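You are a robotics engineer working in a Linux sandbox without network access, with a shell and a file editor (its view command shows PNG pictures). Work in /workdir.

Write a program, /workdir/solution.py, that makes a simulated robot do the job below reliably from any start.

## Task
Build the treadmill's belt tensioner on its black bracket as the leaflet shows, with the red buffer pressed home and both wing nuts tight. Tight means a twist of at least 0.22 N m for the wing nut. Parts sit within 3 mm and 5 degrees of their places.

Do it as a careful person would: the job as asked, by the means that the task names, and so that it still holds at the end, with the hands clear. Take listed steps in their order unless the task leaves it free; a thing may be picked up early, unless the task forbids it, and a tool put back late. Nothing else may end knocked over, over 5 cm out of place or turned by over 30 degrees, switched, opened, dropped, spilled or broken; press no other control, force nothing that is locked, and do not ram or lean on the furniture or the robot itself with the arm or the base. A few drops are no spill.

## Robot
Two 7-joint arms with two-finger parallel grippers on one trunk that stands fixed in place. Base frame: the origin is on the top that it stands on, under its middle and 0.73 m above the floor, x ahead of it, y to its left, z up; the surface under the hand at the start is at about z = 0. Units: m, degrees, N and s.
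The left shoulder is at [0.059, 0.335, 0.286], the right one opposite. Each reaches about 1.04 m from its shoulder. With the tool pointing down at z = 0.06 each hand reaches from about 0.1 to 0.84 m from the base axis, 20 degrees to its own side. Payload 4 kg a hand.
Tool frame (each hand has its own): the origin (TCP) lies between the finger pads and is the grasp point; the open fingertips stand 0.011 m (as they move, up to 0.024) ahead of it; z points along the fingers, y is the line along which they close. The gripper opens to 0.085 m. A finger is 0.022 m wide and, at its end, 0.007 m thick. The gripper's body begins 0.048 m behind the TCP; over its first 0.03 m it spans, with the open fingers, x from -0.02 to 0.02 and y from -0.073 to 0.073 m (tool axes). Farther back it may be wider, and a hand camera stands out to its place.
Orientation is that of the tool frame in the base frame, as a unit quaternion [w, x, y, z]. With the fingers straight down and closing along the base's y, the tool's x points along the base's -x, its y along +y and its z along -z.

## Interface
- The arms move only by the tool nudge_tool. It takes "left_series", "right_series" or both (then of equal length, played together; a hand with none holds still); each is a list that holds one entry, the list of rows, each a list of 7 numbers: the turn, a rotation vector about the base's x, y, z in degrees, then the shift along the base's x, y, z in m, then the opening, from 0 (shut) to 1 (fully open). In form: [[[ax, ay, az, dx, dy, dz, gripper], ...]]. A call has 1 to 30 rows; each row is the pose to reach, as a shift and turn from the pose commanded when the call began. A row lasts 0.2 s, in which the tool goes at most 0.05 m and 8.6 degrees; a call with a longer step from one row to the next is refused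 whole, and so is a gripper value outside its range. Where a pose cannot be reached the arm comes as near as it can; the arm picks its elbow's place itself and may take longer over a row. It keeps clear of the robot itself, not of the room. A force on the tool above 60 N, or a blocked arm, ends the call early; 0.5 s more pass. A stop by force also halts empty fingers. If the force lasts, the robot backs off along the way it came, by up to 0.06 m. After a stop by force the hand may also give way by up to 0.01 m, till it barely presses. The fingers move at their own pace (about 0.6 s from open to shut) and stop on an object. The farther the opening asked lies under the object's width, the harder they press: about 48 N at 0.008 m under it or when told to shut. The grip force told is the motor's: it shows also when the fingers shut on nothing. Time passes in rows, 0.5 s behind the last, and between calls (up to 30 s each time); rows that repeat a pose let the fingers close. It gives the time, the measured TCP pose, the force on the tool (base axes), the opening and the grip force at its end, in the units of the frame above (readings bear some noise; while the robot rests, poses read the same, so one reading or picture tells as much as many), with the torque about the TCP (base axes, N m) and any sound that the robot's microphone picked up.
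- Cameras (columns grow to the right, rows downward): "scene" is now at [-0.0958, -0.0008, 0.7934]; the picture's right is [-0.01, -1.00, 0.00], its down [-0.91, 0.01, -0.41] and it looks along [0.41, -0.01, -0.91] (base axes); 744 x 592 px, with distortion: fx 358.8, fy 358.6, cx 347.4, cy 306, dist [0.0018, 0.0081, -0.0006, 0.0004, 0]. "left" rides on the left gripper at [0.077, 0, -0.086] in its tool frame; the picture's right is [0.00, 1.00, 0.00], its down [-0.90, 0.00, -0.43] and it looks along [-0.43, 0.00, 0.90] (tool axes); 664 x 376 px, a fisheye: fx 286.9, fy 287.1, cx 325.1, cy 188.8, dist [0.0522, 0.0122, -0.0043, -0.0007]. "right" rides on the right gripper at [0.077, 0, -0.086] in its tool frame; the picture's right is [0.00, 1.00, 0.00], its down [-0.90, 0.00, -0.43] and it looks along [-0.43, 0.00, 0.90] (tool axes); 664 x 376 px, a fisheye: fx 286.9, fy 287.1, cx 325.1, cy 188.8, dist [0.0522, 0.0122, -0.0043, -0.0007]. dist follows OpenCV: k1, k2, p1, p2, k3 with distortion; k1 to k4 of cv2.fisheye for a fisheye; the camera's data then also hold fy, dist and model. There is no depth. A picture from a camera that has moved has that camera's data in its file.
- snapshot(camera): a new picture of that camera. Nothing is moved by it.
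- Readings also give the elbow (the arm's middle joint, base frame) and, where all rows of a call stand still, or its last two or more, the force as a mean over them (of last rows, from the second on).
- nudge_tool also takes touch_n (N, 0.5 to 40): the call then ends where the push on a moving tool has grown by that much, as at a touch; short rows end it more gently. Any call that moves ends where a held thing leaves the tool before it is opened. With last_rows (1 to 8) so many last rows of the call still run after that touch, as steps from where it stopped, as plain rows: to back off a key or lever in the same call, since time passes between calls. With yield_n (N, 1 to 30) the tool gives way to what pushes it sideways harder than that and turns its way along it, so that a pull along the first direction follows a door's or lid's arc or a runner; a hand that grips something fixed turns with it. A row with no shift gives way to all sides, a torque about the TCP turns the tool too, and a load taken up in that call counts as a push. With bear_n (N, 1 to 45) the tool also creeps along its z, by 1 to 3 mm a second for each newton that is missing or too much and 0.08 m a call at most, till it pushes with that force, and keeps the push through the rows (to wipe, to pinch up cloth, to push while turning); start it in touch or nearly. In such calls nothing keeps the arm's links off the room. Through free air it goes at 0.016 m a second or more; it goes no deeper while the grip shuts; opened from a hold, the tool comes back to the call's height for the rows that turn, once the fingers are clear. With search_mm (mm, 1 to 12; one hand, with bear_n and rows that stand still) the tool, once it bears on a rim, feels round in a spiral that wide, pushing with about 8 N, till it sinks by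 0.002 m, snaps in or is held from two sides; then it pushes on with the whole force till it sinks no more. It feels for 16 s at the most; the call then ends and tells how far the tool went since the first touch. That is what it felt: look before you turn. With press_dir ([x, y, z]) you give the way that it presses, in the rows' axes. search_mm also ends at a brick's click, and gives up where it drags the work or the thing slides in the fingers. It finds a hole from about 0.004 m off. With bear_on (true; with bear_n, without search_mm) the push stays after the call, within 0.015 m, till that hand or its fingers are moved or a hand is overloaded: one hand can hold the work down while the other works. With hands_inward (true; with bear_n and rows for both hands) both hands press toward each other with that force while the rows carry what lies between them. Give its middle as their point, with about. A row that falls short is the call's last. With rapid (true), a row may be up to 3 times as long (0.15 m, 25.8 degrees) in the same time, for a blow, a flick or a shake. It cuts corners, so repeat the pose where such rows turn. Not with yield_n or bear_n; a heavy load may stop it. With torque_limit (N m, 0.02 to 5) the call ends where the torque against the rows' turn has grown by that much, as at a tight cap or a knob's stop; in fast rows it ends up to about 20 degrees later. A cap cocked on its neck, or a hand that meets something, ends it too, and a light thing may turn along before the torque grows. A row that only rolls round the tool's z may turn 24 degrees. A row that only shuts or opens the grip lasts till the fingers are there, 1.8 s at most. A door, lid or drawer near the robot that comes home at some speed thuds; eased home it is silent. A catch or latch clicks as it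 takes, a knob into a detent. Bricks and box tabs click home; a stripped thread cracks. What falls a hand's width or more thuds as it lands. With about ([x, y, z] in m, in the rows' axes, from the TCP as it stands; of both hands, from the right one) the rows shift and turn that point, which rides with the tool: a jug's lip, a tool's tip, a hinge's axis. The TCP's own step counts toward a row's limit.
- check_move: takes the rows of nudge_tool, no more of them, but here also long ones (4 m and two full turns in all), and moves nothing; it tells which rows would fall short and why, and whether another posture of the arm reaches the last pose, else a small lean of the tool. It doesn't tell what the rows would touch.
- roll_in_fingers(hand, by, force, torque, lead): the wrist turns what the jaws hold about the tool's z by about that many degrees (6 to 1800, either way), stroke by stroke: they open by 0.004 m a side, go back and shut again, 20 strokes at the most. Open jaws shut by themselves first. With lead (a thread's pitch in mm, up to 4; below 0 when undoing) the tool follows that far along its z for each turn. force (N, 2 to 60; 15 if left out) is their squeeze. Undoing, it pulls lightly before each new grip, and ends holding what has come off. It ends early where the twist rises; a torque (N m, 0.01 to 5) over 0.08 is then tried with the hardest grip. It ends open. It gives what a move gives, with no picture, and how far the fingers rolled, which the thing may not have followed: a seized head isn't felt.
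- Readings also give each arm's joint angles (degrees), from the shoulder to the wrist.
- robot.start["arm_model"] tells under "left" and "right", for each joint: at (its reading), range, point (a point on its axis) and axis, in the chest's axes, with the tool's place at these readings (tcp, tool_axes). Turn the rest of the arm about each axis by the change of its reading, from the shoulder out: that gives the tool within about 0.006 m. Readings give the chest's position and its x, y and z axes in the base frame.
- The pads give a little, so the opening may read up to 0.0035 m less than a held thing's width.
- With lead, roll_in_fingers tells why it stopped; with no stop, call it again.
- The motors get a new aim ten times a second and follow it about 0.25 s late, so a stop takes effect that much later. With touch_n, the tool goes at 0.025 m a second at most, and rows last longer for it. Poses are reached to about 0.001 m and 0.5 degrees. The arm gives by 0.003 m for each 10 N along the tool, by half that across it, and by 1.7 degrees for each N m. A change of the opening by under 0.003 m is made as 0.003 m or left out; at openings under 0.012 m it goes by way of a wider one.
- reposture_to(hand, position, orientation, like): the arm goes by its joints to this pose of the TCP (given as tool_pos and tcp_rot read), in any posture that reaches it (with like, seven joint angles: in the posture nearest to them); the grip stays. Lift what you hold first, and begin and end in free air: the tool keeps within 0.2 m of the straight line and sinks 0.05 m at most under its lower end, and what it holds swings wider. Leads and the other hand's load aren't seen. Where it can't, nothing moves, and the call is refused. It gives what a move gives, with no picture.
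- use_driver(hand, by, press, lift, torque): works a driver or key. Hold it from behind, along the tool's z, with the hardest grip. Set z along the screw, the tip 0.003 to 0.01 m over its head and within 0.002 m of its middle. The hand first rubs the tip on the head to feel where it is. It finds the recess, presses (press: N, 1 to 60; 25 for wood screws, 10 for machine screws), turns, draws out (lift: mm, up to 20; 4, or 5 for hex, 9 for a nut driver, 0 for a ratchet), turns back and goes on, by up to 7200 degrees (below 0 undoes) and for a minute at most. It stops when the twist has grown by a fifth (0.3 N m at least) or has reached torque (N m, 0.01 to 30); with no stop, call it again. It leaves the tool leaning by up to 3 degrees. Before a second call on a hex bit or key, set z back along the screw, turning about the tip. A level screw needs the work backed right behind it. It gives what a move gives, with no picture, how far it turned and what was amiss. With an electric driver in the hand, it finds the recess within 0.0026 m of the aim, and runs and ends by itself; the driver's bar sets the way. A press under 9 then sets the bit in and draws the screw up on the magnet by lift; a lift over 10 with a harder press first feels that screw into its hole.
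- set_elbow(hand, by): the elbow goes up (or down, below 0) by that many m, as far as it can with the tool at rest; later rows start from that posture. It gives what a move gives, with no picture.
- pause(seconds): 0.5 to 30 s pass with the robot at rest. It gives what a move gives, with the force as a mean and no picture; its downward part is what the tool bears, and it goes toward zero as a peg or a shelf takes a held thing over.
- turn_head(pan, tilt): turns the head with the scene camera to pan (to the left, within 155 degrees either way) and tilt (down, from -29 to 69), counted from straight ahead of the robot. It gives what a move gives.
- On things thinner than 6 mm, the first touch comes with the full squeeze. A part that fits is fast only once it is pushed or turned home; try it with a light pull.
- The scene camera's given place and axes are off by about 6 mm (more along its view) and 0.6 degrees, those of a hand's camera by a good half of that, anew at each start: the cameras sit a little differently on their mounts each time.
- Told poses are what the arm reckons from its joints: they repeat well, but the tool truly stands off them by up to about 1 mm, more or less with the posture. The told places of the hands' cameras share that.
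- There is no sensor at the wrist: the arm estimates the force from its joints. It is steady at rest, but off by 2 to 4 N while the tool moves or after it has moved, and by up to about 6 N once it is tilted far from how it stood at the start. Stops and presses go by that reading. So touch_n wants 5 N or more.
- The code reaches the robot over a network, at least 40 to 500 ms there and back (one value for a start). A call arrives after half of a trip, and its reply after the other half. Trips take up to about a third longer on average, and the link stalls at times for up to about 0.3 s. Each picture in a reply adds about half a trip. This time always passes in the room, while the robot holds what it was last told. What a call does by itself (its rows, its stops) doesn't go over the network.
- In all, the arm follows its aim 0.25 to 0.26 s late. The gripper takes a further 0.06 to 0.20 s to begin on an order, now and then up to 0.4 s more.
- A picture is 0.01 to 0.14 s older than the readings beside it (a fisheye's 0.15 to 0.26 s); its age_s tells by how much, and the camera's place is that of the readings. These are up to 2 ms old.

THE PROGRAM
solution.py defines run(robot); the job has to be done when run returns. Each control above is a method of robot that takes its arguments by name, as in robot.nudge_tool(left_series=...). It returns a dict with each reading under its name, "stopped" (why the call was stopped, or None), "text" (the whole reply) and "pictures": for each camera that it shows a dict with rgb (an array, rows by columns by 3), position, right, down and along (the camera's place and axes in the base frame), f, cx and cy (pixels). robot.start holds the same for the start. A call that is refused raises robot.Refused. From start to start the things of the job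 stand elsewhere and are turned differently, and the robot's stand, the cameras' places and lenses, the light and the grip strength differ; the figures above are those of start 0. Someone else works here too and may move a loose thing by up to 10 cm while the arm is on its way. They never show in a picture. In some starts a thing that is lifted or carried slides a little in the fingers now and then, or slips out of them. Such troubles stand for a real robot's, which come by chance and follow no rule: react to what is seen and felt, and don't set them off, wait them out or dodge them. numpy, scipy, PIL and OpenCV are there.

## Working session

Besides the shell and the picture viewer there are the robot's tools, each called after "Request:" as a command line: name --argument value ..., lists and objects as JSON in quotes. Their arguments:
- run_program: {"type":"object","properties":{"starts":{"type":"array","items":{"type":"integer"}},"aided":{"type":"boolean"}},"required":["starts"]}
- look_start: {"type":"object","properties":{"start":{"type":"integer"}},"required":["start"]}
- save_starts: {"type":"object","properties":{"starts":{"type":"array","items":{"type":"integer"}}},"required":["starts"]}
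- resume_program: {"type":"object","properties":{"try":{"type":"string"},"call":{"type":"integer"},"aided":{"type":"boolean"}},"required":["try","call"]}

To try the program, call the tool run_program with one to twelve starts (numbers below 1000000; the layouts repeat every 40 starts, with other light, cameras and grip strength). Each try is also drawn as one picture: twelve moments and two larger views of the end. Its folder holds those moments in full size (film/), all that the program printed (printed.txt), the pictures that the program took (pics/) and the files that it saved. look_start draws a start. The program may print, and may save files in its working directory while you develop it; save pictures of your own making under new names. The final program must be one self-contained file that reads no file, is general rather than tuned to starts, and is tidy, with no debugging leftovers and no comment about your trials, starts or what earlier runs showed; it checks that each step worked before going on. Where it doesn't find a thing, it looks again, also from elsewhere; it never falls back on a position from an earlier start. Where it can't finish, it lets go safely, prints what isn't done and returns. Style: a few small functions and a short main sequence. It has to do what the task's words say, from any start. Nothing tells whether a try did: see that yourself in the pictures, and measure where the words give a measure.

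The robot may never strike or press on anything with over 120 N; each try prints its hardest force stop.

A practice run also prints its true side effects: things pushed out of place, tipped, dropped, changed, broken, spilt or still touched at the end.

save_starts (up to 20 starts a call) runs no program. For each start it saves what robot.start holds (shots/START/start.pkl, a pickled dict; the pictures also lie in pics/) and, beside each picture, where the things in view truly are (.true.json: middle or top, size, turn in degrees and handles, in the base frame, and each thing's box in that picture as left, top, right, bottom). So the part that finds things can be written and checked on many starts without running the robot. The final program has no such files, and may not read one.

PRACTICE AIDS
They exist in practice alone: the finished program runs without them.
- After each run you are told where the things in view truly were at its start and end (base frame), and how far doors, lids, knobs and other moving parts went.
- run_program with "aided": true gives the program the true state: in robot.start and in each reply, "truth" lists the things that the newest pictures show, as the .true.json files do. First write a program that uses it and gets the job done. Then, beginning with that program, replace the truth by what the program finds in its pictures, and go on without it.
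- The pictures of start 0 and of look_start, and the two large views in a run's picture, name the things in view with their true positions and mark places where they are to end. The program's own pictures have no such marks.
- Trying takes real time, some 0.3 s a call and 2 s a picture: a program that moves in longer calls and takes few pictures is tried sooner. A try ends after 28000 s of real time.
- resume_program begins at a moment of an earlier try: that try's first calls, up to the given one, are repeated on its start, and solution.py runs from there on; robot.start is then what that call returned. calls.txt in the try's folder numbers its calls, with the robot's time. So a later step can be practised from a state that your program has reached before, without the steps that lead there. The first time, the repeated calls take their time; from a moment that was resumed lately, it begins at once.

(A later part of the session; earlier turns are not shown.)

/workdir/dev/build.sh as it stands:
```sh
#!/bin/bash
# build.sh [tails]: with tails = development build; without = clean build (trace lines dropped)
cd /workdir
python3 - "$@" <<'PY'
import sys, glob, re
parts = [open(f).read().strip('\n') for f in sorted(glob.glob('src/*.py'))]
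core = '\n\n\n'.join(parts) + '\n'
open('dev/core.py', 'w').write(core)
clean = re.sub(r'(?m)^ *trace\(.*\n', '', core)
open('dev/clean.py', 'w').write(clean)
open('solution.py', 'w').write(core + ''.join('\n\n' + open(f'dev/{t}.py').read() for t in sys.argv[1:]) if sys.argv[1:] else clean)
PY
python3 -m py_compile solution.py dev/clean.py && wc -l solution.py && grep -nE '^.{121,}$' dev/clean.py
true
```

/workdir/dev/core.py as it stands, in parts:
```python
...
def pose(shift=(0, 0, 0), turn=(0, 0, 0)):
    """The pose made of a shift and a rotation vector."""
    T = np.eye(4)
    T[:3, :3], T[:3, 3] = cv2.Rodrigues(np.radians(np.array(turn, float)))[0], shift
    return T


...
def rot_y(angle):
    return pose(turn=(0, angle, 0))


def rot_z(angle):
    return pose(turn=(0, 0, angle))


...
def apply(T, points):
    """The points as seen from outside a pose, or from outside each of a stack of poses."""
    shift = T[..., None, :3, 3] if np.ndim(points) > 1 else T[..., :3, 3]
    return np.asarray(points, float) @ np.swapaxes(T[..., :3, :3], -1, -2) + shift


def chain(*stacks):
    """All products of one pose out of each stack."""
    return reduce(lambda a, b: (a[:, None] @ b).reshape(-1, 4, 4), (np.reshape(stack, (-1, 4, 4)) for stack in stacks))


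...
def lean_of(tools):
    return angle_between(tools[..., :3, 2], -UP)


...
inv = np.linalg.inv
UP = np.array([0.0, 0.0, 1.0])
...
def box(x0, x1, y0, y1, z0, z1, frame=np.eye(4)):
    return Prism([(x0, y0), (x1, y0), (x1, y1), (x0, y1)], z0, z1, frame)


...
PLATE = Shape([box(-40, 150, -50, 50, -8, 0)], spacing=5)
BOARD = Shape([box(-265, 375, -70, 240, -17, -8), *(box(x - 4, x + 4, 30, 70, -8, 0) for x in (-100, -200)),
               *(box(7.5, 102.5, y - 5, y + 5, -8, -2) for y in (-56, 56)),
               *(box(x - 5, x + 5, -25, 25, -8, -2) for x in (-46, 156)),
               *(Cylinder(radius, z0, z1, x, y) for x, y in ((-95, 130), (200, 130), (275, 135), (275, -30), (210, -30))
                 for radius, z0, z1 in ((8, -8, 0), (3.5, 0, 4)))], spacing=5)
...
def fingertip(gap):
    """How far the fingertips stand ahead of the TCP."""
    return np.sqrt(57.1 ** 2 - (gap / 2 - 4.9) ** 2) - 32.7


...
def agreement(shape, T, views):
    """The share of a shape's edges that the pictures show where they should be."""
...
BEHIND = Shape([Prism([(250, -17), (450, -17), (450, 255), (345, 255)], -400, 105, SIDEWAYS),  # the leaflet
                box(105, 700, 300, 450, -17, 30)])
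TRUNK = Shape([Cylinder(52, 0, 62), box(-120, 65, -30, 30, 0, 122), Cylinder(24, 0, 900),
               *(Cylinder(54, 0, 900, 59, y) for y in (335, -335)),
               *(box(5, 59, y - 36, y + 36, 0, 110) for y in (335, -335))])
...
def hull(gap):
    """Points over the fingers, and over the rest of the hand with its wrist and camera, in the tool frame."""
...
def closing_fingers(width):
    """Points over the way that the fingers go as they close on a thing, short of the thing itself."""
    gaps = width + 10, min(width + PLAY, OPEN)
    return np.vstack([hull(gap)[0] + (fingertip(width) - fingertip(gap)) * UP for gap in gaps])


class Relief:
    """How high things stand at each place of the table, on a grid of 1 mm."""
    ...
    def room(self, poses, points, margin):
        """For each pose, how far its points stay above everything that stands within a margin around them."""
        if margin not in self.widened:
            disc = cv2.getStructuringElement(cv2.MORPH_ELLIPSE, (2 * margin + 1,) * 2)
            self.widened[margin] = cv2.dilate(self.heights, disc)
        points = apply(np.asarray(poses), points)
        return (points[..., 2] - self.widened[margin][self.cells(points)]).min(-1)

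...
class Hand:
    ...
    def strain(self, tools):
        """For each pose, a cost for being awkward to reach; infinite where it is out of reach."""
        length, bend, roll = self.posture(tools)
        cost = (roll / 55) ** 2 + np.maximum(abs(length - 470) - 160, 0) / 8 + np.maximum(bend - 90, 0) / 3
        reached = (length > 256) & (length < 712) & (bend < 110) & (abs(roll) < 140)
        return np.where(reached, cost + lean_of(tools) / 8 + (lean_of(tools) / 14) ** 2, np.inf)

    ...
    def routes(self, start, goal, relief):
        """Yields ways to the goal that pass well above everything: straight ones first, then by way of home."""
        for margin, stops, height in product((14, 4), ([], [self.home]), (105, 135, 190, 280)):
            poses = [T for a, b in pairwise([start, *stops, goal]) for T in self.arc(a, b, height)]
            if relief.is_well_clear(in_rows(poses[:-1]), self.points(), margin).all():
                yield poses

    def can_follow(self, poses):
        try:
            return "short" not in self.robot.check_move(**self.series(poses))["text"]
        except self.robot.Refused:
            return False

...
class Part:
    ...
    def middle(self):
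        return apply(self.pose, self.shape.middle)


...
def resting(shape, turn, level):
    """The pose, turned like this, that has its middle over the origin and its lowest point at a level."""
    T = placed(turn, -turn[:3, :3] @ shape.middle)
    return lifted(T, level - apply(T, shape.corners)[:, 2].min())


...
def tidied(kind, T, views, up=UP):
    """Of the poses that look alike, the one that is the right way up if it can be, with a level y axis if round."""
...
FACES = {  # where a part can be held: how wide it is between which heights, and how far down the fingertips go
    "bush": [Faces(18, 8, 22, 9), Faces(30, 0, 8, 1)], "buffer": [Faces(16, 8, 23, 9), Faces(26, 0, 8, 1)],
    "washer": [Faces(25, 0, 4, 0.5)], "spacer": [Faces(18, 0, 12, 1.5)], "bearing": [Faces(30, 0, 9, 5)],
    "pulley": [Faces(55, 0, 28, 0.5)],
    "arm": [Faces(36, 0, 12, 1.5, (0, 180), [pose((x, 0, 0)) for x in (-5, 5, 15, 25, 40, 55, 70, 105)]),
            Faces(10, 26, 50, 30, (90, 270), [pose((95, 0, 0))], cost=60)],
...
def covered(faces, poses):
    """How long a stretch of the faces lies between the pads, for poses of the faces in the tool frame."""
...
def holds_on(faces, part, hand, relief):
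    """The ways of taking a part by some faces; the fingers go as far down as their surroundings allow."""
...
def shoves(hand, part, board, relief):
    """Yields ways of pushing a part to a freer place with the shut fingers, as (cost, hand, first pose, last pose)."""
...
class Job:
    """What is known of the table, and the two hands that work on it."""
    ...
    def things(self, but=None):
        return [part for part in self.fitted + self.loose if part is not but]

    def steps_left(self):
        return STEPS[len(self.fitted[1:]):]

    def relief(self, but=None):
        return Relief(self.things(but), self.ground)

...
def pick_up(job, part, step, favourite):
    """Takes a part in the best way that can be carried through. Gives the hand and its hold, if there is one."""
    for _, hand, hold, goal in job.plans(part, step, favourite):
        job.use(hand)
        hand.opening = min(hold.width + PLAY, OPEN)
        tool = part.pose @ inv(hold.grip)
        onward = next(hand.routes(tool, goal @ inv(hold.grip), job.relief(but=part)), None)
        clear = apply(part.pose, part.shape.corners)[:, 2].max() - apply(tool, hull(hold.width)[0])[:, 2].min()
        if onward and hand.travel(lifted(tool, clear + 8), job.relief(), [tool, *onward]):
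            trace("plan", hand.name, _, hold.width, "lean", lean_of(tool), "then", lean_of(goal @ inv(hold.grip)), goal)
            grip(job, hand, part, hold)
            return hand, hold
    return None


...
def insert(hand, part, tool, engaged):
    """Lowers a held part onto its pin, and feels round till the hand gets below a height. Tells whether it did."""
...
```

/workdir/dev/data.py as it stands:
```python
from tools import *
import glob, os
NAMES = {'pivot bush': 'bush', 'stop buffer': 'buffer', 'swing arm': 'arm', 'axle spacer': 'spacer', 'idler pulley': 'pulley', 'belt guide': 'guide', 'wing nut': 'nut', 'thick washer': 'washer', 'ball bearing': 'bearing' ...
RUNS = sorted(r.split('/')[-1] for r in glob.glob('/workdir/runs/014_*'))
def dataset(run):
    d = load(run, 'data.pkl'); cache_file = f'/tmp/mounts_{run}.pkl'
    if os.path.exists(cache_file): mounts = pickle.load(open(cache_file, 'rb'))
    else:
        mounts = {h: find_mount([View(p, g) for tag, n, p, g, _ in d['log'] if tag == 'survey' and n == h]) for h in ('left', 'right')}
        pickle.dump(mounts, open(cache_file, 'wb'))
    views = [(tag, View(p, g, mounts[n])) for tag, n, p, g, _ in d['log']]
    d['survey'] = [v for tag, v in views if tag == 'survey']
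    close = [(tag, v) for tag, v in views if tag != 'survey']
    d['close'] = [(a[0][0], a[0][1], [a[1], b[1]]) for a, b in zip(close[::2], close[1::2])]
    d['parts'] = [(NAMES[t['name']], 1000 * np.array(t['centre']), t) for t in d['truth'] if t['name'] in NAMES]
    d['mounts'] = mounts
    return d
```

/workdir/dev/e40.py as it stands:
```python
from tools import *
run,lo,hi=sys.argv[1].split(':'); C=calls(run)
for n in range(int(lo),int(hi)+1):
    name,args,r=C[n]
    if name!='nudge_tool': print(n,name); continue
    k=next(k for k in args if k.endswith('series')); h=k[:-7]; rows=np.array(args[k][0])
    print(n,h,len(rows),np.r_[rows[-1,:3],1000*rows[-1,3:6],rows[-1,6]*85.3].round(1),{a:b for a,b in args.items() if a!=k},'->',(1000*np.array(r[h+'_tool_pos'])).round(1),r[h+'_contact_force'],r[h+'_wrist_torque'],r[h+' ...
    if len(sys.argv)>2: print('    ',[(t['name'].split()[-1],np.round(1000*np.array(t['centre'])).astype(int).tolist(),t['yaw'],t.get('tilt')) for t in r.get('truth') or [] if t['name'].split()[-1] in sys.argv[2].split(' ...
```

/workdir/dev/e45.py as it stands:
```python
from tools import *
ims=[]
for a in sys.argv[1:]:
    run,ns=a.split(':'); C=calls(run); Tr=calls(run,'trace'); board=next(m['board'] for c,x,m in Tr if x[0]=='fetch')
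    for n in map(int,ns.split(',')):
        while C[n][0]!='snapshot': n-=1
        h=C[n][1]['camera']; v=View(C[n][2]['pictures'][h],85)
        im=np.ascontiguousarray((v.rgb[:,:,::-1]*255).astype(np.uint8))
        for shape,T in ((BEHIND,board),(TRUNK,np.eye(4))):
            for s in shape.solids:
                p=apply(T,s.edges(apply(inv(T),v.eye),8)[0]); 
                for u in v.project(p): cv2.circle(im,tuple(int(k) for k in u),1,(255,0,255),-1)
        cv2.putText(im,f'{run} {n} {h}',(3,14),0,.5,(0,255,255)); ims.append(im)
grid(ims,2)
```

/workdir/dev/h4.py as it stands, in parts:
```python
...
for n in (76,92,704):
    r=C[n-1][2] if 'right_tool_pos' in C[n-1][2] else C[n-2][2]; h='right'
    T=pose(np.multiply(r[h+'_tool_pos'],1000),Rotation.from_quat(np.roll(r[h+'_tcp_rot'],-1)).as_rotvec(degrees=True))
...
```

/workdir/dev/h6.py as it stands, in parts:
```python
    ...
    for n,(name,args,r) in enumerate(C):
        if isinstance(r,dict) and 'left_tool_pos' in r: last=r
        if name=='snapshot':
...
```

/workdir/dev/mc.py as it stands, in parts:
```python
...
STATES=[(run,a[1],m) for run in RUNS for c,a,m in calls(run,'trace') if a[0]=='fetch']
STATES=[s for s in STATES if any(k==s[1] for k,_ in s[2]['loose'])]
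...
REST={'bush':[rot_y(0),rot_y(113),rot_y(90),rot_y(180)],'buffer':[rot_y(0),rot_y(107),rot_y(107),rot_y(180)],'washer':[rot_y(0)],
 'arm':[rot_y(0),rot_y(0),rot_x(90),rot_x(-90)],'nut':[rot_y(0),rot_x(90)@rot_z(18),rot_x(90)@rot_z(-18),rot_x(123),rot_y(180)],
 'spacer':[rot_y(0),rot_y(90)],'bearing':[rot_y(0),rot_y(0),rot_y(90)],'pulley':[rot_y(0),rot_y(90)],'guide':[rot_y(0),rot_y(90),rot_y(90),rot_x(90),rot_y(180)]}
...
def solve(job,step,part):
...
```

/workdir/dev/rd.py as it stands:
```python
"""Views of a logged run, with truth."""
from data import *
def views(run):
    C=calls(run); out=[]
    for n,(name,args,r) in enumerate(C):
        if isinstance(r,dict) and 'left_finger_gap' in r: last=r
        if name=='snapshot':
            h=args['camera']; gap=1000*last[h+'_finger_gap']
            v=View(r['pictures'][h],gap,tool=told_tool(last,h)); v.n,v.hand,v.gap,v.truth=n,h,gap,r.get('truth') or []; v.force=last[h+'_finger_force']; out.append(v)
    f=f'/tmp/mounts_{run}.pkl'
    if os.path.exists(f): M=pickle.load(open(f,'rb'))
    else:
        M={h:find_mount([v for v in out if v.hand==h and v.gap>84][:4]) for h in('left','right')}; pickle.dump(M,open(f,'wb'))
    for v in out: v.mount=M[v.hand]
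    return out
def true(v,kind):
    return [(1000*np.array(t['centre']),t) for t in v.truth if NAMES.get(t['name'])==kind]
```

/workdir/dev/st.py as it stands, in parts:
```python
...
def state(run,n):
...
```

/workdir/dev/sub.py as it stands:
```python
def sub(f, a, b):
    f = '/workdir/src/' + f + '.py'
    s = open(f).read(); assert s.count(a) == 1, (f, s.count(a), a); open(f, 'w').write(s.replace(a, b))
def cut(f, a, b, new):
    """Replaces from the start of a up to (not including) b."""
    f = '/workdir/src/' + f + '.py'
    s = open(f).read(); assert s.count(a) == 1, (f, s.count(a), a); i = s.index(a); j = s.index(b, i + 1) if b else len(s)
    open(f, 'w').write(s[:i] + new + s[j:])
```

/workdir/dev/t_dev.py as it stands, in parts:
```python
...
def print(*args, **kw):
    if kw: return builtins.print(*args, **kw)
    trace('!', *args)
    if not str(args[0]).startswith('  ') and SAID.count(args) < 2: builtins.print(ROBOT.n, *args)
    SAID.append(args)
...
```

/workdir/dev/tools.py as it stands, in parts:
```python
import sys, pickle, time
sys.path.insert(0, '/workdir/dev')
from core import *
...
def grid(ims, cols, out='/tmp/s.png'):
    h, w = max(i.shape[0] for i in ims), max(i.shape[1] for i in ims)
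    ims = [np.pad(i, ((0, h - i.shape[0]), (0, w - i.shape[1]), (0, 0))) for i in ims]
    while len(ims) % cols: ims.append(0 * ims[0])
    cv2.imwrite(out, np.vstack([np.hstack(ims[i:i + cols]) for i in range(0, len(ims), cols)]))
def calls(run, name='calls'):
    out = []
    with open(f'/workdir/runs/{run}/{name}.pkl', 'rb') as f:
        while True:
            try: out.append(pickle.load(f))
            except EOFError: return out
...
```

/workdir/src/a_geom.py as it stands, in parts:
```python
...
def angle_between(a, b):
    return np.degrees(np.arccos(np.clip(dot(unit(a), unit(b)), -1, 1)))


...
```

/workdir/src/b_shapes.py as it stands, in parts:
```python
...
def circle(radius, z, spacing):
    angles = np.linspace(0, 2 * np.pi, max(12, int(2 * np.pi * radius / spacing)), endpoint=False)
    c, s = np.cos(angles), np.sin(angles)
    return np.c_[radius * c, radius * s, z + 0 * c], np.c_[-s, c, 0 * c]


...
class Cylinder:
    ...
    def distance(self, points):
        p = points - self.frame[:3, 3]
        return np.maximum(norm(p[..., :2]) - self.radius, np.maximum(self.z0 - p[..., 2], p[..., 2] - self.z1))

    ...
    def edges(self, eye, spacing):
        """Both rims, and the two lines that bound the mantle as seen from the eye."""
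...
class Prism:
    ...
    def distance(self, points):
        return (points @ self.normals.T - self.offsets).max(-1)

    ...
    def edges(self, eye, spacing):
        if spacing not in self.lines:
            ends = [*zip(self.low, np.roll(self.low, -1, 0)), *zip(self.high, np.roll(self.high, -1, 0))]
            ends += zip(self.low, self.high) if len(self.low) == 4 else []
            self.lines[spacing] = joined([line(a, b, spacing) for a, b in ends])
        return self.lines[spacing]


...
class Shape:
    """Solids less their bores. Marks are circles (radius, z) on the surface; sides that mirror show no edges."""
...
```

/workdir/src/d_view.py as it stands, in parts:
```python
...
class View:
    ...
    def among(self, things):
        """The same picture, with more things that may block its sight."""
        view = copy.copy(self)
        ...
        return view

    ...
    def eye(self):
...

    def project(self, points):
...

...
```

```bash
cd /workdir && export OMP_NUM_THREADS=1; cat > /tmp/q.py <<'EOF'
from tools import *
C=calls('029_start359')
for n in (364,365,372,373,374,375,376,377,378,450,550,552,553,554,555,556,557,835,836,837,838):
    name,args,r=C[n]
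    k=next((k for k in args if k.endswith('series')),None)
    rows=np.array(args[k][0]) if k else None
    print(n,name,k,None if rows is None else np.c_[rows[:,:3],1000*rows[:,3:6]].round().astype(int).tolist()[:3], r['text'][:330].replace('\n',' ') if name=='check_move' else (r.get('left_joint angles'),r.get('left_tool_pos'),r.get('right_tool_pos'),r.get('right_elbow')))
EOF
cp /tmp/q.py dev/q.py; dev/py q.py; dev/py e40.py 029_start359:365:372 | cut -c1-250
```

```text
364 snapshot None None (None, None, None, None)
365 check_move left_series [[0, 0, 0, 0, 0, 0], [-1, -23, -42, 40, -3, -38], [-1, -23, -42, 40, -3, -107]] every row is in reach
372 check_move left_series [[0, 0, 0, 0, 0, 62], [0, 0, 0, -9, 84, 84], [0, 0, -1, -18, 168, 106]] left hand would fall short: row 1 (row 1: the arm would meet the other arm; short by 0.004 m and 0.0 degrees; another posture of the arm reaches the last pose)
373 check_move left_series [[0, 0, 0, 0, 0, 92], [0, 0, 0, -9, 84, 99], [0, 0, -1, -18, 168, 106]] left hand would fall short: row 1 (row 1: the arm would meet the other arm; short by 0.035 m and 0.0 degrees; another posture of the arm reaches the last pose)
374 check_move left_series [[0, 0, 0, 0, 0, 147], [0, 0, 0, -9, 84, 147], [0, 0, -1, -18, 168, 147]] left hand would fall short: row 1, 2 (row 1: the arm would meet the other arm; short by 0.089 m and 0.0 degrees; another posture of the arm reaches the last pose)
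375 check_move left_series [[0, 0, 0, 0, 0, 237], [0, 0, 0, -9, 84, 237], [0, 0, -1, -18, 168, 237]] left hand would fall short: row 1, 2 (row 1: the arm would meet the other arm; short by 0.179 m and 0.0 degrees; another posture of the arm reaches the last pose)
376 check_move left_series [[0, 0, 0, 0, 0, 62], [2, 3, 18, 30, 124, 74], [3, 6, 37, 60, 248, 86]] left hand would fall short: row 1 (row 1: the arm would meet the other arm; short by 0.004 m and 0.0 degrees; another posture of the arm reaches the last pose)
377 check_move left_series [[0, 0, 0, 0, 0, 62], [0, 0, 0, 9, 114, 84], [0, 0, -1, 18, 229, 106]] left hand would fall short: row 1 (row 1: the arm would meet the other arm; short by 0.004 m and 0.0 degrees; another posture of the arm reaches the last pose)
378 check_move left_series [[0, 0, 0, 0, 0, 92], [0, 0, 0, 9, 114, 99], [0, 0, -1, 18, 229, 106]] left hand would fall short: row 1 (row 1: the arm would meet the other arm; short by 0.035 m and 0.0 degrees; another posture of the arm reaches the last pose)
450 check_move left_series [[0, 0, 0, 0, 0, 237], [0, 0, 15, 14, 90, 237], [0, 0, 29, 29, 180, 237]] left hand would fall short: row 1, 2 (row 1: the arm would meet the other arm; short by 0.179 m and 0.0 degrees; another posture of the arm reaches the last pose)
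550 check_move left_series [[0, 0, 0, 0, 0, 237], [0, 0, 15, 14, 90, 237], [0, 0, 29, 29, 180, 237]] left hand would fall short: row 1, 2 (row 1: the arm would meet the other arm; short by 0.179 m and 0.0 degrees; another posture of the arm reaches the last pose)
552 nudge_tool left_series [[0, 0, 0, 0, 0, -4], [0, 0, 0, 0, 0, -8], [0, 0, 0, 0, 0, -12]] ([58.1, 78.0, -70.4, 49.9, 73.8, 74.8, -31.7], [0.2203, -0.3669, 0.0439], [0.2991, -0.7, 0.35], [0.214, -0.3968, 0.6719])
553 nudge_tool left_series [[0, 0, 0, 0, 0, 0], [0, 0, 0, 0, 0, 0]] ([58.1, 78.1, -70.6, 49.6, 73.4, 75.0, -31.4], [0.2195, -0.3669, 0.0437], [0.2991, -0.7, 0.3499], [0.214, -0.3968, 0.6719])
554 nudge_tool left_series [[0, 0, 0, 0, 0, 10], [0, 0, 0, 0, 0, 20], [0, 0, 0, 0, 0, 30]] ([58.4, 75.7, -70.9, 48.5, 71.6, 77.2, -30.2], [0.2196, -0.3666, 0.0737], [0.2991, -0.7, 0.3499], [0.214, -0.3968, 0.6719])
555 nudge_tool left_series [[0, 0, 0, 0, 0, 46], [0, 0, 0, 0, 0, 92], [0, 0, 0, 0, 0, 138]] ([59.4, 72.2, -72.9, 44.7, 70.1, 82.4, -27.9], [0.219, -0.3666, 0.1277], [0.2991, -0.7, 0.3499], [0.214, -0.3968, 0.6719])
556 reposture_to None None ([-68.9, 18.8, -17.3, 76.7, 5.7, 85.5, 52.0], [0.2996, 0.6997, 0.3503], [0.2991, -0.7, 0.35], [0.214, -0.3968, 0.6719])
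557 check_move left_series [[0, 0, 0, 0, 0, 0], [0, 0, -10, -4, -136, -30], [0, 0, -20, 32, -256, -61]] every row is in reach
835 check_move left_series [[0, 0, 0, 0, 0, 63], [0, 0, 2, -9, 84, 85], [0, 0, 4, -18, 169, 107]] every row is in reach
836 nudge_tool left_series [[0, 0, 0, 0, 0, 31], [0, 0, 0, 0, 0, 63], [0, 0, 1, -4, 42, 74]] ([39.5, 51.5, -69.7, 87.3, 56.1, 68.5, -41.5], [0.2018, -0.1982, 0.1762], [0.3004, -0.7001, 0.3502], [0.2131, -0.398, 0.672])
837 snapshot None None (None, None, None, None)
838 check_move left_series [[0, 0, 0, 0, 0, 0], [0, 0, 0, 35, 61, 0], [0, 0, 0, 35, 61, 0]] every row is in reach
365 check_move
366 left 11 [  -0.8  -23.2  -42.    39.8   -3.5 -106.8   44. ] {} -> [ 220.  -365.5   58.3] [-0.9, -0.2, -0.4] [-0.01, 0.2, 0.07] 0.0441 [58.1, 76.9, -71.1, 49.6, 73.2, 76.2, -31.3]  
367 snapshot
368 left 1 [-0.  -0.  -0.  -0.3 -0.7  0.  44. ] {} -> [ 219.8 -366.6   58.5] [0.5, -0.4, -0.4] [-0.06, 0.35, -0.06] 0.0441 [58.3, 77.0, -71.1, 49.2, 73.2, 76.3, -31.1]  
369 left 4 [  0.    0.    0.    0.    0.  -14.4  44. ] {'touch_n': 9} -> [ 219.5 -366.6   43.8] [0.1, 0.6, 0.4] [-0.18, 0.15, -0.1] 0.0441 [58.2, 77.9, -70.3, 49.8, 73.5, 74.9, -31.6]  
370 left 3 [ 0.  0.  0.  0.  0.  0. 21.] {} -> [ 219.6 -366.6   43.8] [0.0, 0.5, 0.3] [-0.14, 0.15, -0.12] 0.0289 [58.2, 77.9, -70.3, 49.8, 73.5, 74.9, -31.6]  
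371 left 3 [ 0.  0.  0.  0.  0. 25. 21.] {} -> [ 219.8 -366.9   69.9] [-0.2, -0.1, -1.3] [-0.02, 0.1, -0.29] 0.0289 [58.5, 75.9, -70.5, 48.5, 71.8, 76.9, -30.5]  
372 check_move
```

```bash
cd /workdir && export OMP_NUM_THREADS=1; dev/py e45.py 029_start330:206,208,546,548; cat dev/mc.py
```

```text
"""Planner on random resting places: mc.py FIRST LAST [kinds] | mc.py list n,n,n"""
from tools import *
import glob,os
RUNS=[os.path.basename(d) for d in sorted(glob.glob('/workdir/runs/02[24]_start*'))]
STATES=[(run,a[1],m) for run in RUNS for c,a,m in calls(run,'trace') if a[0]=='fetch']
STATES=[s for s in STATES if any(k==s[1] for k,_ in s[2]['loose'])]
with open('/workdir/runs/024_start125/calls.pkl','rb') as f: START=pickle.load(f)[2]
class R: start=START
REST={'bush':[rot_y(0),rot_y(113),rot_y(90),rot_y(180)],'buffer':[rot_y(0),rot_y(107),rot_y(107),rot_y(180)],'washer':[rot_y(0)],
 'arm':[rot_y(0),rot_y(0),rot_x(90),rot_x(-90)],'nut':[rot_y(0),rot_x(90)@rot_z(18),rot_x(90)@rot_z(-18),rot_x(123),rot_y(180)],
 'spacer':[rot_y(0),rot_y(90)],'bearing':[rot_y(0),rot_y(0),rot_y(90)],'pulley':[rot_y(0),rot_y(90)],'guide':[rot_y(0),rot_y(90),rot_y(90),rot_x(90),rot_y(180)]}
FOOT=Shape([Cylinder(50,0,60),*(Cylinder(50,0,900,59,y) for y in (335,-335))])
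LEAF=Shape([box(-365,68,256,450,-17,200)])
def sample(seed):
    g=np.random.default_rng(seed); run,kind,m=STATES[g.integers(len(STATES))]
    job=Job(R); job.board=m['board']; job.ground=Relief([(s,job.board) for s in (BOARD,PLATE,BEHIND)],job.ground)
    job.fitted=[Part(k,T) for k,T in m['fitted']]; job.loose=[Part(k,T) for k,T in m['loose']]
    step=job.steps_left()[0]; part=next(p for p in job.loose if p.kind==kind)
    real=Relief([(FOOT,np.eye(4)),(BOARD,job.board),(PLATE,job.board),(LEAF,job.board),*job.things(but=part)])
    a,b=part.middle[:2],job.seat(step)[:2,3]
    while True:
        turn=rot_z(g.uniform(0,360))@REST[kind][g.integers(len(REST[kind]))]
        def settle(xy):
            T=pose((*xy,0))@resting(part.shape,turn,0); z=-real.room([T],part.shape.points,0)[0]
            lv=min(LEVELS,key=lambda l:abs(l-z)); h=real.heights[real.cells(apply(T,part.shape.middle))]
            return (lifted(T,lv),lv) if abs(lv-z)<1 and abs(h-lv)<1 and xy[0]>-40 else (None,z)
        xy=a+g.uniform(0,.7)*(b-a)+g.normal(0,35,2); T,lv=settle(xy)
        if T is None: continue
        if g.random()<.4 and kind not in('arm','guide'):
            d=unit(g.normal(size=2))
            for _ in range(int(g.uniform(10,70))):
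                T2,z=settle(xy+2*d)
                if T2 is None and z>lv+1: break
                xy=xy+2*d
                if T2 is not None: T,lv=T2,z
        part.pose=T if kind=='guide' else tidied(kind,T,[])
        return job,step,part
def solve(job,step,part):
    log=''
    for it in range(7):
        plan=next((p for p in job.plans(part,step,None) if next(p[1].routes(part.pose@inv(p[2].grip),p[3]@inv(p[2].grip),job.relief(but=part)),None)),None)
        if plan:
            cost,hand,hold,goal=plan; log+=f' {hand.name[0]}{hold.width}:{lean_of(part.pose@inv(hold.grip)):.0f}>{lean_of(goal@inv(hold.grip)):.0f}'
            if norm((goal-job.seat(step))[:2,3])<1: return True,log
            tilt=angle_between(goal[:3,2],UP)
            part.pose=pose((*goal[:2,3],9),swing(goal[:3,2],UP))@placed(goal,(0,0,0)) if tilt<36 else goal
        else:
            relief=job.relief(but=part)
            ways=sorted((w for h in job.hands for w in shoves(h,part,job.board,relief) if w[0]<np.inf),key=lambda w:w[0])
            if not ways: return False,log+' none'
            way=(ways[0][3]-ways[0][2])[:3,3]*(1,1,0); part.pose=pose(way-4*unit(way))@part.pose; log+=' shove'
            part.pose=lifted(part.pose,min(0,-relief.room([part.pose],part.shape.points,0)[0]))
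    return False,log
if __name__=='__main__':
    for seed in map(int,sys.argv[2].split(',')) if sys.argv[1]=='list' else range(int(sys.argv[1]),int(sys.argv[2])):
        job,step,part=sample(seed); m=part.middle.round(); loc=apply(inv(job.board),m).round(); tilt=angle_between(part.pose[:3,2],UP); t=time.time()
        ok,log=solve(job,step,part)
        print(seed,'ok  ' if ok else 'FAIL',part.kind,f'tilt {tilt:.0f}',m,'board',loc[:2],log,f'{time.time()-t:.0f}s',flush=True)
```

View /tmp/s.png

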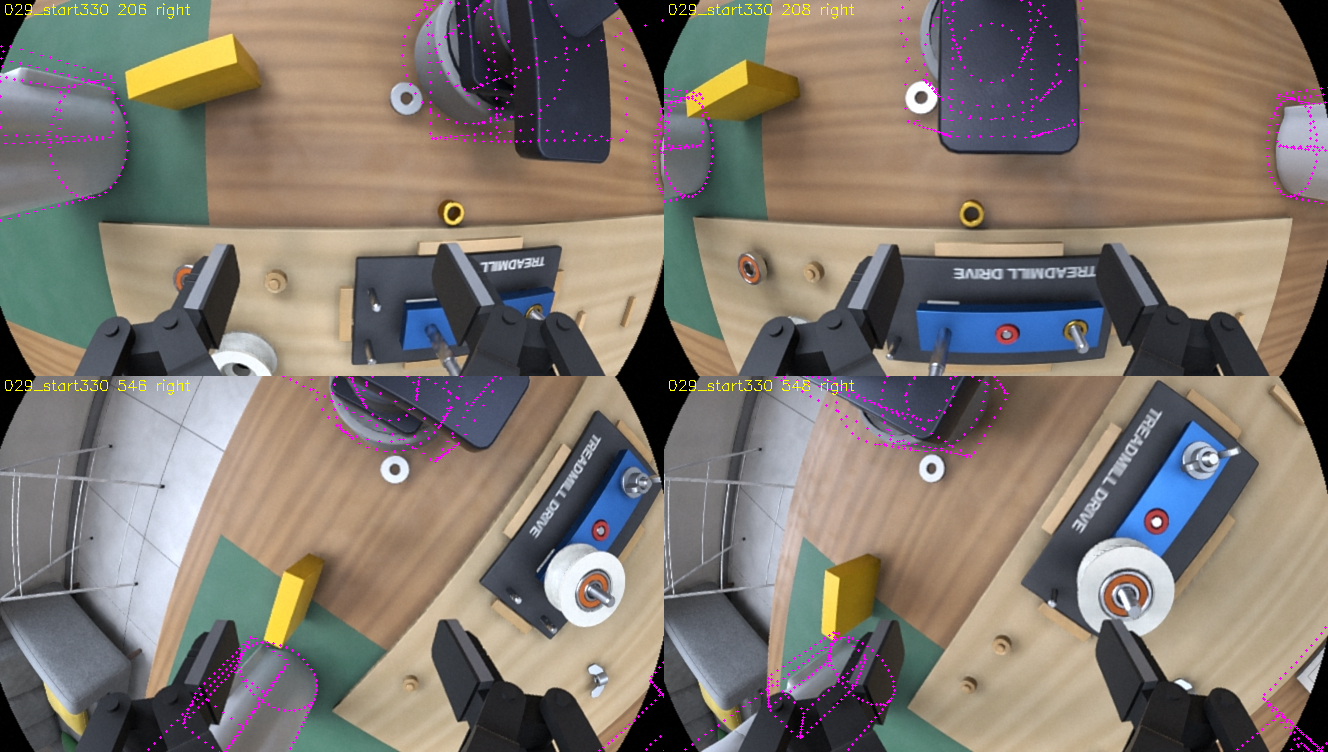

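```bash
cd /workdir && export OMP_NUM_THREADS=1; cat > dev/q.py <<'EOF'
from rd import *
from scipy.optimize import least_squares
V={v.n:v for v in views('029_start330')}
print([n for n in V if 204<n<210 or 544<n<550])
def tri(obs):
    r=least_squares(lambda p:np.concatenate([V[n].project(p[None])[0]-u for n,u in obs]),np.array([50.,0,100])); return r.x.round(),np.abs(r.fun).max().round(1)
print('corner -y',tri([(206,(519,160)),(208,(275,153))]))
print('corner +y',tri([(206,(610,162)),(208,(416,154))]))
ims=[]
for n in (206,208,546,548):
    v=V[n]; im=np.ascontiguousarray((v.rgb[:,:,::-1]**0.6*255).astype(np.uint8)); x0=300 if n in(206,546) else 170
    ims.append(cv2.resize(im[:200,x0:x0+330],None,fx=2,fy=2,interpolation=cv2.INTER_CUBIC)); print(n,v.eye.round())
grid(ims,2)
EOF
dev/py q.py
```

```text
[206, 208, 546, 548]
corner -y (array([ 74., -28.,  95.]), np.float64(1.3))
corner +y (array([ 73.,  27., 107.]), np.float64(0.8))
206 [  72. -118.  211.]
208 [ 72.  -8. 212.]
546 [ 47. -63. 261.]
548 [138.  -8. 232.]
```

View /tmp/s.png

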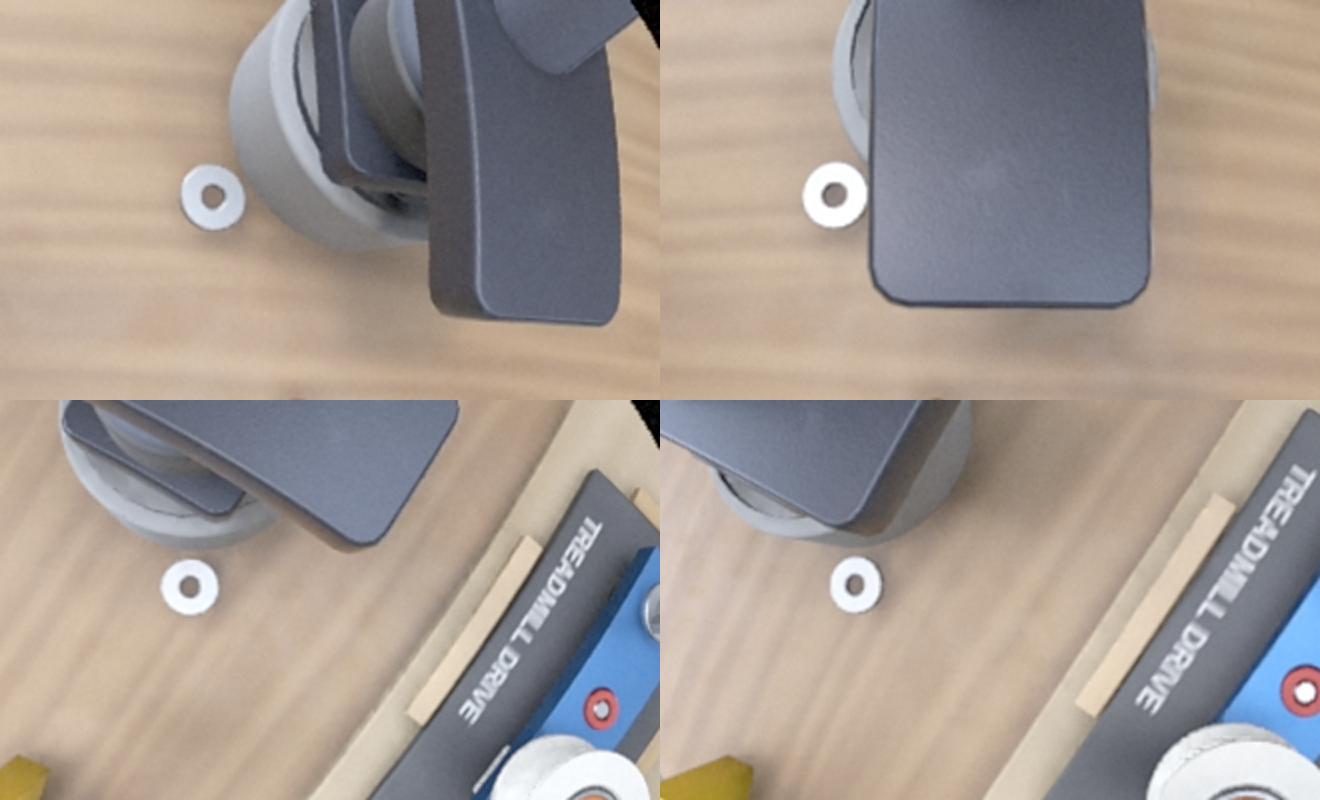

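```bash
cd /workdir && export OMP_NUM_THREADS=1; cat > /tmp/p.py <<'EOF'
import sys; sys.path.insert(0,'/workdir/dev')
from sub import *
sub('f_room','box(-120, 65, -30, 30, 0, 122)','box(-120, 74, -28, 28, 0, 109)')
sub('k_take','''        tool = part.pose @ inv(hold.grip)
        onward = next(hand.routes(tool, goal @ inv(hold.grip), job.relief(but=part)), None)
''','''        tool, laden = part.pose @ inv(hold.grip), copy.copy(hand)
        laden.load = apply(hold.grip, part.shape.points) + (0, 0, 5)
        onward = next(laden.routes(tool, goal @ inv(hold.grip), job.relief(but=part)), None)
''')
EOF
python3 /tmp/p.py; dev/build.sh t_log t_dev; cat > dev/q.py <<'EOF'
from st import *
job,step,part=state('029_start330',548); relief=job.relief()
print(part.middle)
for h in job.hands:
    H=holds_on(FACES['washer'][0],part,h,relief); print(h.name,len(H))
f=FACES['washer'][0]
import core
# which criterion kills
for h in job.hands:
    frames=chain(part.pose,f.places,[rot_z(a) for a in f.headings]); m=2
    ways=chain(pose((0,0,m)),[rot_y(a) for a in range(0,360,10)],[pose((x,0,m-f.tips-fingertip(f.width))) for x in (0,-3.5,3.5,-7,7)])
    tools,frames=chain(frames,ways),np.repeat(frames,len(ways),0)
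    keep=(lean_of(tools)<62); r=np.isfinite(h.strain(tools)); print(h.name,keep.sum(),(keep&r).sum())
    tools,frames=tools[keep&r],frames[keep&r]
    upward=UP-tools[:,:3,1]*tools[:,2:3,1]
    for most in (2,2,2,2,4,8):
        lack=np.clip(0.4-relief.room(tools,closing_fingers(f.width),2),0,most); tools[:,:3,3]+=lack[:,None]*upward/upward[:,2:]
    s=covered(f,inv(tools)@frames); far=hull(25)[1]
    a=s>2; b=relief.room(tools,far,7)>3; c=relief.room(tools,far,14)>-150
    print('  stretch',a.sum(),'far',b.sum(),'both',(a&b&c).sum(),'leans with stretch',sorted(set(lean_of(tools[a]).round())),'best stretch when clear',s[b&c].max() if (b&c).any() else None, sorted(set(lean_of(tools[b&c]).round())))
print(len([w for h in job.hands for w in shoves(h,part,job.board,job.relief(but=part)) if w[0]<np.inf]))
EOF
dev/py q.py
```

```text
1720 solution.py
[ 32.43 -57.8    2.  ]
right 0
left 0
right 1560 826
  stretch 5 far 5 both 0 leans with stretch [np.float64(0.0), np.float64(10.0)] best stretch when clear 0.0 [np.float64(60.0)]
left 1560 1104
  stretch 5 far 45 both 0 leans with stretch [np.float64(0.0), np.float64(10.0)] best stretch when clear 0.5925925925925926 [np.float64(10.0), np.float64(20.0), np.float64(30.0), np.float64(40.0), np.float64(50.0), np.float64(60.0)]
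0
```

```bash
cd /workdir && cat > dev/mm.py <<'EOF'
"""Planner on parts that have rolled to the mast or an arm's foot: mm.py FIRST LAST"""
from mc import *
import mc
REAL=Shape([Cylinder(50,0,60),*(Cylinder(50,0,900,59,y) for y in (335,-335))])
def sample(seed):
    g=np.random.default_rng(seed)
    while True:
        run,kind,m=STATES[g.integers(len(STATES))]
        if kind in('arm','guide') or kind=='nut' and g.random()<.7: continue
        job=Job(R); job.board=m['board']; job.know_board(m['board']) if hasattr(job,'know_board') else setattr(job,'ground',Relief([(s,job.board) for s in (BOARD,PLATE,BEHIND)],job.ground))
        job.fitted=[Part(k,T) for k,T in m['fitted']]; job.loose=[Part(k,T) for k,T in m['loose']]
        step=job.steps_left()[0]; part=next(p for p in job.loose if p.kind==kind)
        real=Relief([(REAL,np.eye(4)),(BOARD,job.board),*job.things(but=part)])
        centre=[(0,0),(0,0),(59,335*np.sign(job.board[1,3]-55))][seed%3]
        th=np.radians(g.uniform(-80,80)) if seed%3<2 else np.radians(-np.sign(centre[1])*g.uniform(0,100)); d=np.array([np.cos(th),np.sin(th)])
        rest=REST[kind][g.integers(len(REST[kind]))]
        if kind=='bearing': rest=rot_y(0)
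        turn=rot_z(g.uniform(0,360))@rest; r=55
        at=lambda r: pose((*(centre+r*d),0))@resting(part.shape,turn,0)
        while REAL.distance(apply(at(r),part.shape.points)*(1,1,0)+(0,0,20)).min()<0: r+=1
        gap=g.uniform(0,30); T=at(r+gap)
        if real.room([T],part.shape.points,0)[0]<-0.5: continue
        part.pose=tidied(kind,T,[]); return job,step,part,gap
if __name__=='__main__':
    for seed in map(int,sys.argv[2].split(',')) if sys.argv[1]=='list' else range(int(sys.argv[1]),int(sys.argv[2])):
        job,step,part,gap=sample(seed); m=part.middle.round(); tilt=angle_between(part.pose[:3,2],UP); t=time.time()
        ok,log=mc.solve(job,step,part)
        print(seed,'ok  ' if ok else 'FAIL',part.kind,f'tilt {tilt:.0f} gap {gap:.0f}',m,'board',job.board[:2,3].round(),log,f'{time.time()-t:.0f}s',flush=True)
EOF
export OMP_NUM_THREADS=1; (dev/py mm.py 0 45 > /tmp/m0 2>&1 & dev/py mm.py 45 90 > /tmp/m1 2>&1; wait); cat /tmp/m0 /tmp/m1 > /tmp/base; grep -c FAIL /tmp/base; grep FAIL /tmp/base | cut -c1-110; tail -3 /tmp/m0
```

```text
41
0 FAIL spacer tilt 90 gap 0 [ 49. -37.   9.] board [251. 106.]  none 2s
2 FAIL washer tilt 0 gap 3 [116. 302.   2.] board [200. 104.]  none 1s
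7 FAIL washer tilt 0 gap 7 [31. 62.  2.] board [251.   4.]  none 1s
14 FAIL bush tilt 113 gap 2 [ 97. 276.  12.] board [251. 105.]  none 1s
15 FAIL spacer tilt 90 gap 1 [40. 48.  9.] board [251.   4.]  none 2s
16 FAIL washer tilt 0 gap 10 [ 71. -14.   2.] board [252. -45.]  none 1s
18 FAIL spacer tilt 0 gap 2 [51. 36.  6.] board [251. -45.]  none 1s
19 FAIL bush tilt 113 gap 2 [26. 65. 12.] board [250. 105.]  none 1s
21 FAIL buffer tilt 107 gap 19 [81. 25. 11.] board [251. 105.]  none 1s
24 FAIL spacer tilt 90 gap 17 [ 72. -20.   9.] board [251.   5.]  none 2s
27 FAIL bush tilt 90 gap 10 [ 67. -38.  15.] board [251. 104.]  none 2s
28 FAIL nut tilt 180 gap 2 [50. 46. 10.] board [200.   5.]  none 1s
30 FAIL washer tilt 0 gap 18 [ 78. -16.   2.] board [250. -46.]  none 1s
32 FAIL buffer tilt 107 gap 21 [ 106. -261.   11.] board [251. -45.]  shove none 4s
35 FAIL spacer tilt 90 gap 3 [ 104. -289.    9.] board [251.   5.]  none 2s
37 FAIL buffer tilt 107 gap 21 [77. 38. 11.] board [251. -45.]  none 1s
39 FAIL spacer tilt 90 gap 9 [70.  8.  9.] board [250.   4.]  none 2s
45 FAIL washer tilt 0 gap 24 [86.  7.  2.] board [251.   4.]  none 1s
47 FAIL bush tilt 90 gap 3 [  76. -269.   15.] board [250. -46.]  none 1s
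52 FAIL washer tilt 0 gap 0 [62. 13.  2.] board [200.   5.]  none 1s
54 FAIL bush tilt 0 gap 14 [77. 17. 11.] board [252. -45.]  none 1s
56 FAIL nut tilt 180 gap 18 [ 109. -265.   10.] board [251.   4.]  r16:40>40 shove shove shove shove shove sho
57 FAIL nut tilt 90 gap 13 [ 67. -32.   8.] board [251. 105.]  none 1s
59 FAIL buffer tilt 107 gap 11 [ 69. 261.  11.] board [251. 105.]  none 2s
60 FAIL nut tilt 180 gap 30 [98. 14. 10.] board [251.   4.]  l16:10>10 shove shove shove shove shove shove 17s
63 FAIL nut tilt 90 gap 6 [ 50. -56.   8.] board [251. 105.]  shove none 3s
64 FAIL buffer tilt 180 gap 10 [72.  5. 11.] board [252. -45.]  none 1s
67 FAIL buffer tilt 107 gap 9 [ 36. -61.  11.] board [251. 105.]  none 1s
70 FAIL nut tilt 90 gap 22 [ 78. -42.   8.] board [200.   5.]  none 1s
71 FAIL buffer tilt 107 gap 1 [ 75. 272.  11.] board [200. 104.]  none 1s
74 FAIL nut tilt 123 gap 29 [  78. -245.    7.] board [250.   4.]  shove shove shove shove shove l39:3>30 r39:
76 FAIL nut tilt 180 gap 2 [56. 31. 10.] board [251.   5.]  none 1s
77 FAIL buffer tilt 180 gap 10 [100. 276.  11.] board [251. 105.]  r26:20>20 shove shove shove shove shove sho
78 FAIL nut tilt 90 gap 11 [77.  4.  8.] board [249. 105.]  none 1s
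79 FAIL washer tilt 0 gap 1 [ 23. -59.   2.] board [250. -46.]  none 1s
83 FAIL washer tilt 0 gap 9 [130. 329.   2.] board [249. 105.]  none 1s
84 FAIL nut tilt 123 gap 7 [51. 43.  7.] board [200.   5.]  none 1s
85 FAIL bush tilt 0 gap 14 [79. -6. 11.] board [249. 105.]  none 1s
86 FAIL washer tilt 0 gap 4 [ 71. 269.   2.] board [201.  55.]  none 1s
87 FAIL washer tilt 0 gap 14 [54. 54.  2.] board [200.   5.]  none 1s
88 FAIL buffer tilt 107 gap 20 [71. 45. 11.] board [251. 305.]  none 1s
42 ok   buffer tilt 0 gap 29 [50. 78. 11.] board [251. 105.]  r16:0>0 1s
43 ok   bearing tilt 0 gap 7 [42. 58.  4.] board [251.   5.]  r30:10>10 0s
44 ok   bearing tilt 0 gap 26 [ 128. -276.    4.] board [250. -46.]  l30:10>10 0s
```

```bash
cd /workdir && export OMP_NUM_THREADS=1; cat > dev/q.py <<'EOF'
from rd import *
V={v.n:v for v in views('029_start330')}
vs=[V[n].among([(Shape([box(-120,76,-30,30,88,109)]),np.eye(4))]) for n in (206,208,546,548,551,553)]
for r in (48,49,50,51,52):
    print(r,[round(agreement(Shape([Cylinder(r,0,h)]),np.eye(4),vs),2) for h in (40,44,48,52,56,60)])
vs=[v for v in V.values() if v.n<32]
for side in (1,-1):
    print(side,[(r,round(agreement(Shape([Cylinder(r,0,150)]),pose((59,335*side,0)),vs),2)) for r in (44,45,46,47,48,49,50,52,54)])
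ims=[]
for n in [n for n in V if n<32]:
    v=V[n]; im=np.ascontiguousarray((v.rgb[:,:,::-1]**0.8*255).astype(np.uint8))
    for s in TRUNK.solids:
        for u in v.project(s.edges(v.eye,6)[0]): cv2.circle(im,tuple(int(k) for k in u),0,(255,0,255),-1)
    ims.append(im)
grid([ims[k] for k in (2,3,6,7)],2)
EOF
dev/py q.py; grep -n "TRUNK" src/*.py dev/*.py | grep -v "dev/core\|dev/clean" | cut -c1-170 | head -20
```

```text
48 [np.float64(0.33), np.float64(0.23), np.float64(0.26), np.float64(0.24), np.float64(0.25), np.float64(0.26)]
49 [np.float64(0.44), np.float64(0.56), np.float64(0.5), np.float64(0.42), np.float64(0.37), np.float64(0.37)]
50 [np.float64(0.48), np.float64(0.61), np.float64(0.47), np.float64(0.49), np.float64(0.43), np.float64(0.42)]
51 [np.float64(0.22), np.float64(0.16), np.float64(0.23), np.float64(0.17), np.float64(0.21), np.float64(0.19)]
52 [np.float64(0.1), np.float64(0.06), np.float64(0.14), np.float64(0.09), np.float64(0.1), np.float64(0.09)]
1 [(44, np.float64(0.34)), (45, np.float64(0.39)), (46, np.float64(0.38)), (47, np.float64(0.35)), (48, np.float64(0.34)), (49, np.float64(0.35)), (50, np.float64(0.35)), (52, np.float64(0.28)), (54, np.float64(0.22))]
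-1 [(44, np.float64(0.25)), (45, np.float64(0.26)), (46, np.float64(0.28)), (47, np.float64(0.31)), (48, np.float64(0.32)), (49, np.float64(0.31)), (50, np.float64(0.31)), (52, np.float64(0.25)), (54, np.float64(0.2))]
src/f_room.py:6:TRUNK = Shape([Cylinder(52, 0, 62), box(-120, 74, -28, 28, 0, 109), Cylinder(24, 0, 900),
src/h_find.py:156:        for place, _ in islice(self.patches("black", 66, [(TRUNK, np.eye(4))]), 3):
src/j_table.py:15:        self.ground, self.board = Relief([(TRUNK, np.eye(4))]), None
src/j_table.py:75:        self.loose = overview.find_parts(kinds, [(TRUNK, np.eye(4)), *self.fitted], (PLATE, self.board))
dev/e18.py:9:    job.loose=o.find_parts([s.kind for s in STEPS[nf:]],[(TRUNK,np.eye(4)),*job.fitted],(PLATE,board))
dev/e18.py:16:    things=[(TRUNK,np.eye(4)),*job.fitted,(PLATE,job.board)]
dev/e2.py:15:        v.blockers.append((TRUNK,np.eye(4)))
dev/e3.py:6:    things=[(TRUNK,np.eye(4)),(PLATE,B),(BRACKET,B)]
dev/e30.py:7:    for place,s in islice(o.patches("black",66,[(TRUNK,np.eye(4))]),3):
dev/e45.py:9:        for shape,T in ((BEHIND,board),(TRUNK,np.eye(4))):
dev/e61.py:13:        P=o.find_parts(['guide'],[(TRUNK,np.eye(4)),*job.fitted],(PLATE,job.board))
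dev/q.py:12:    for s in TRUNK.solids:
dev/t_collect.py:16:    relief = Relief([(TRUNK, np.eye(4))])
```

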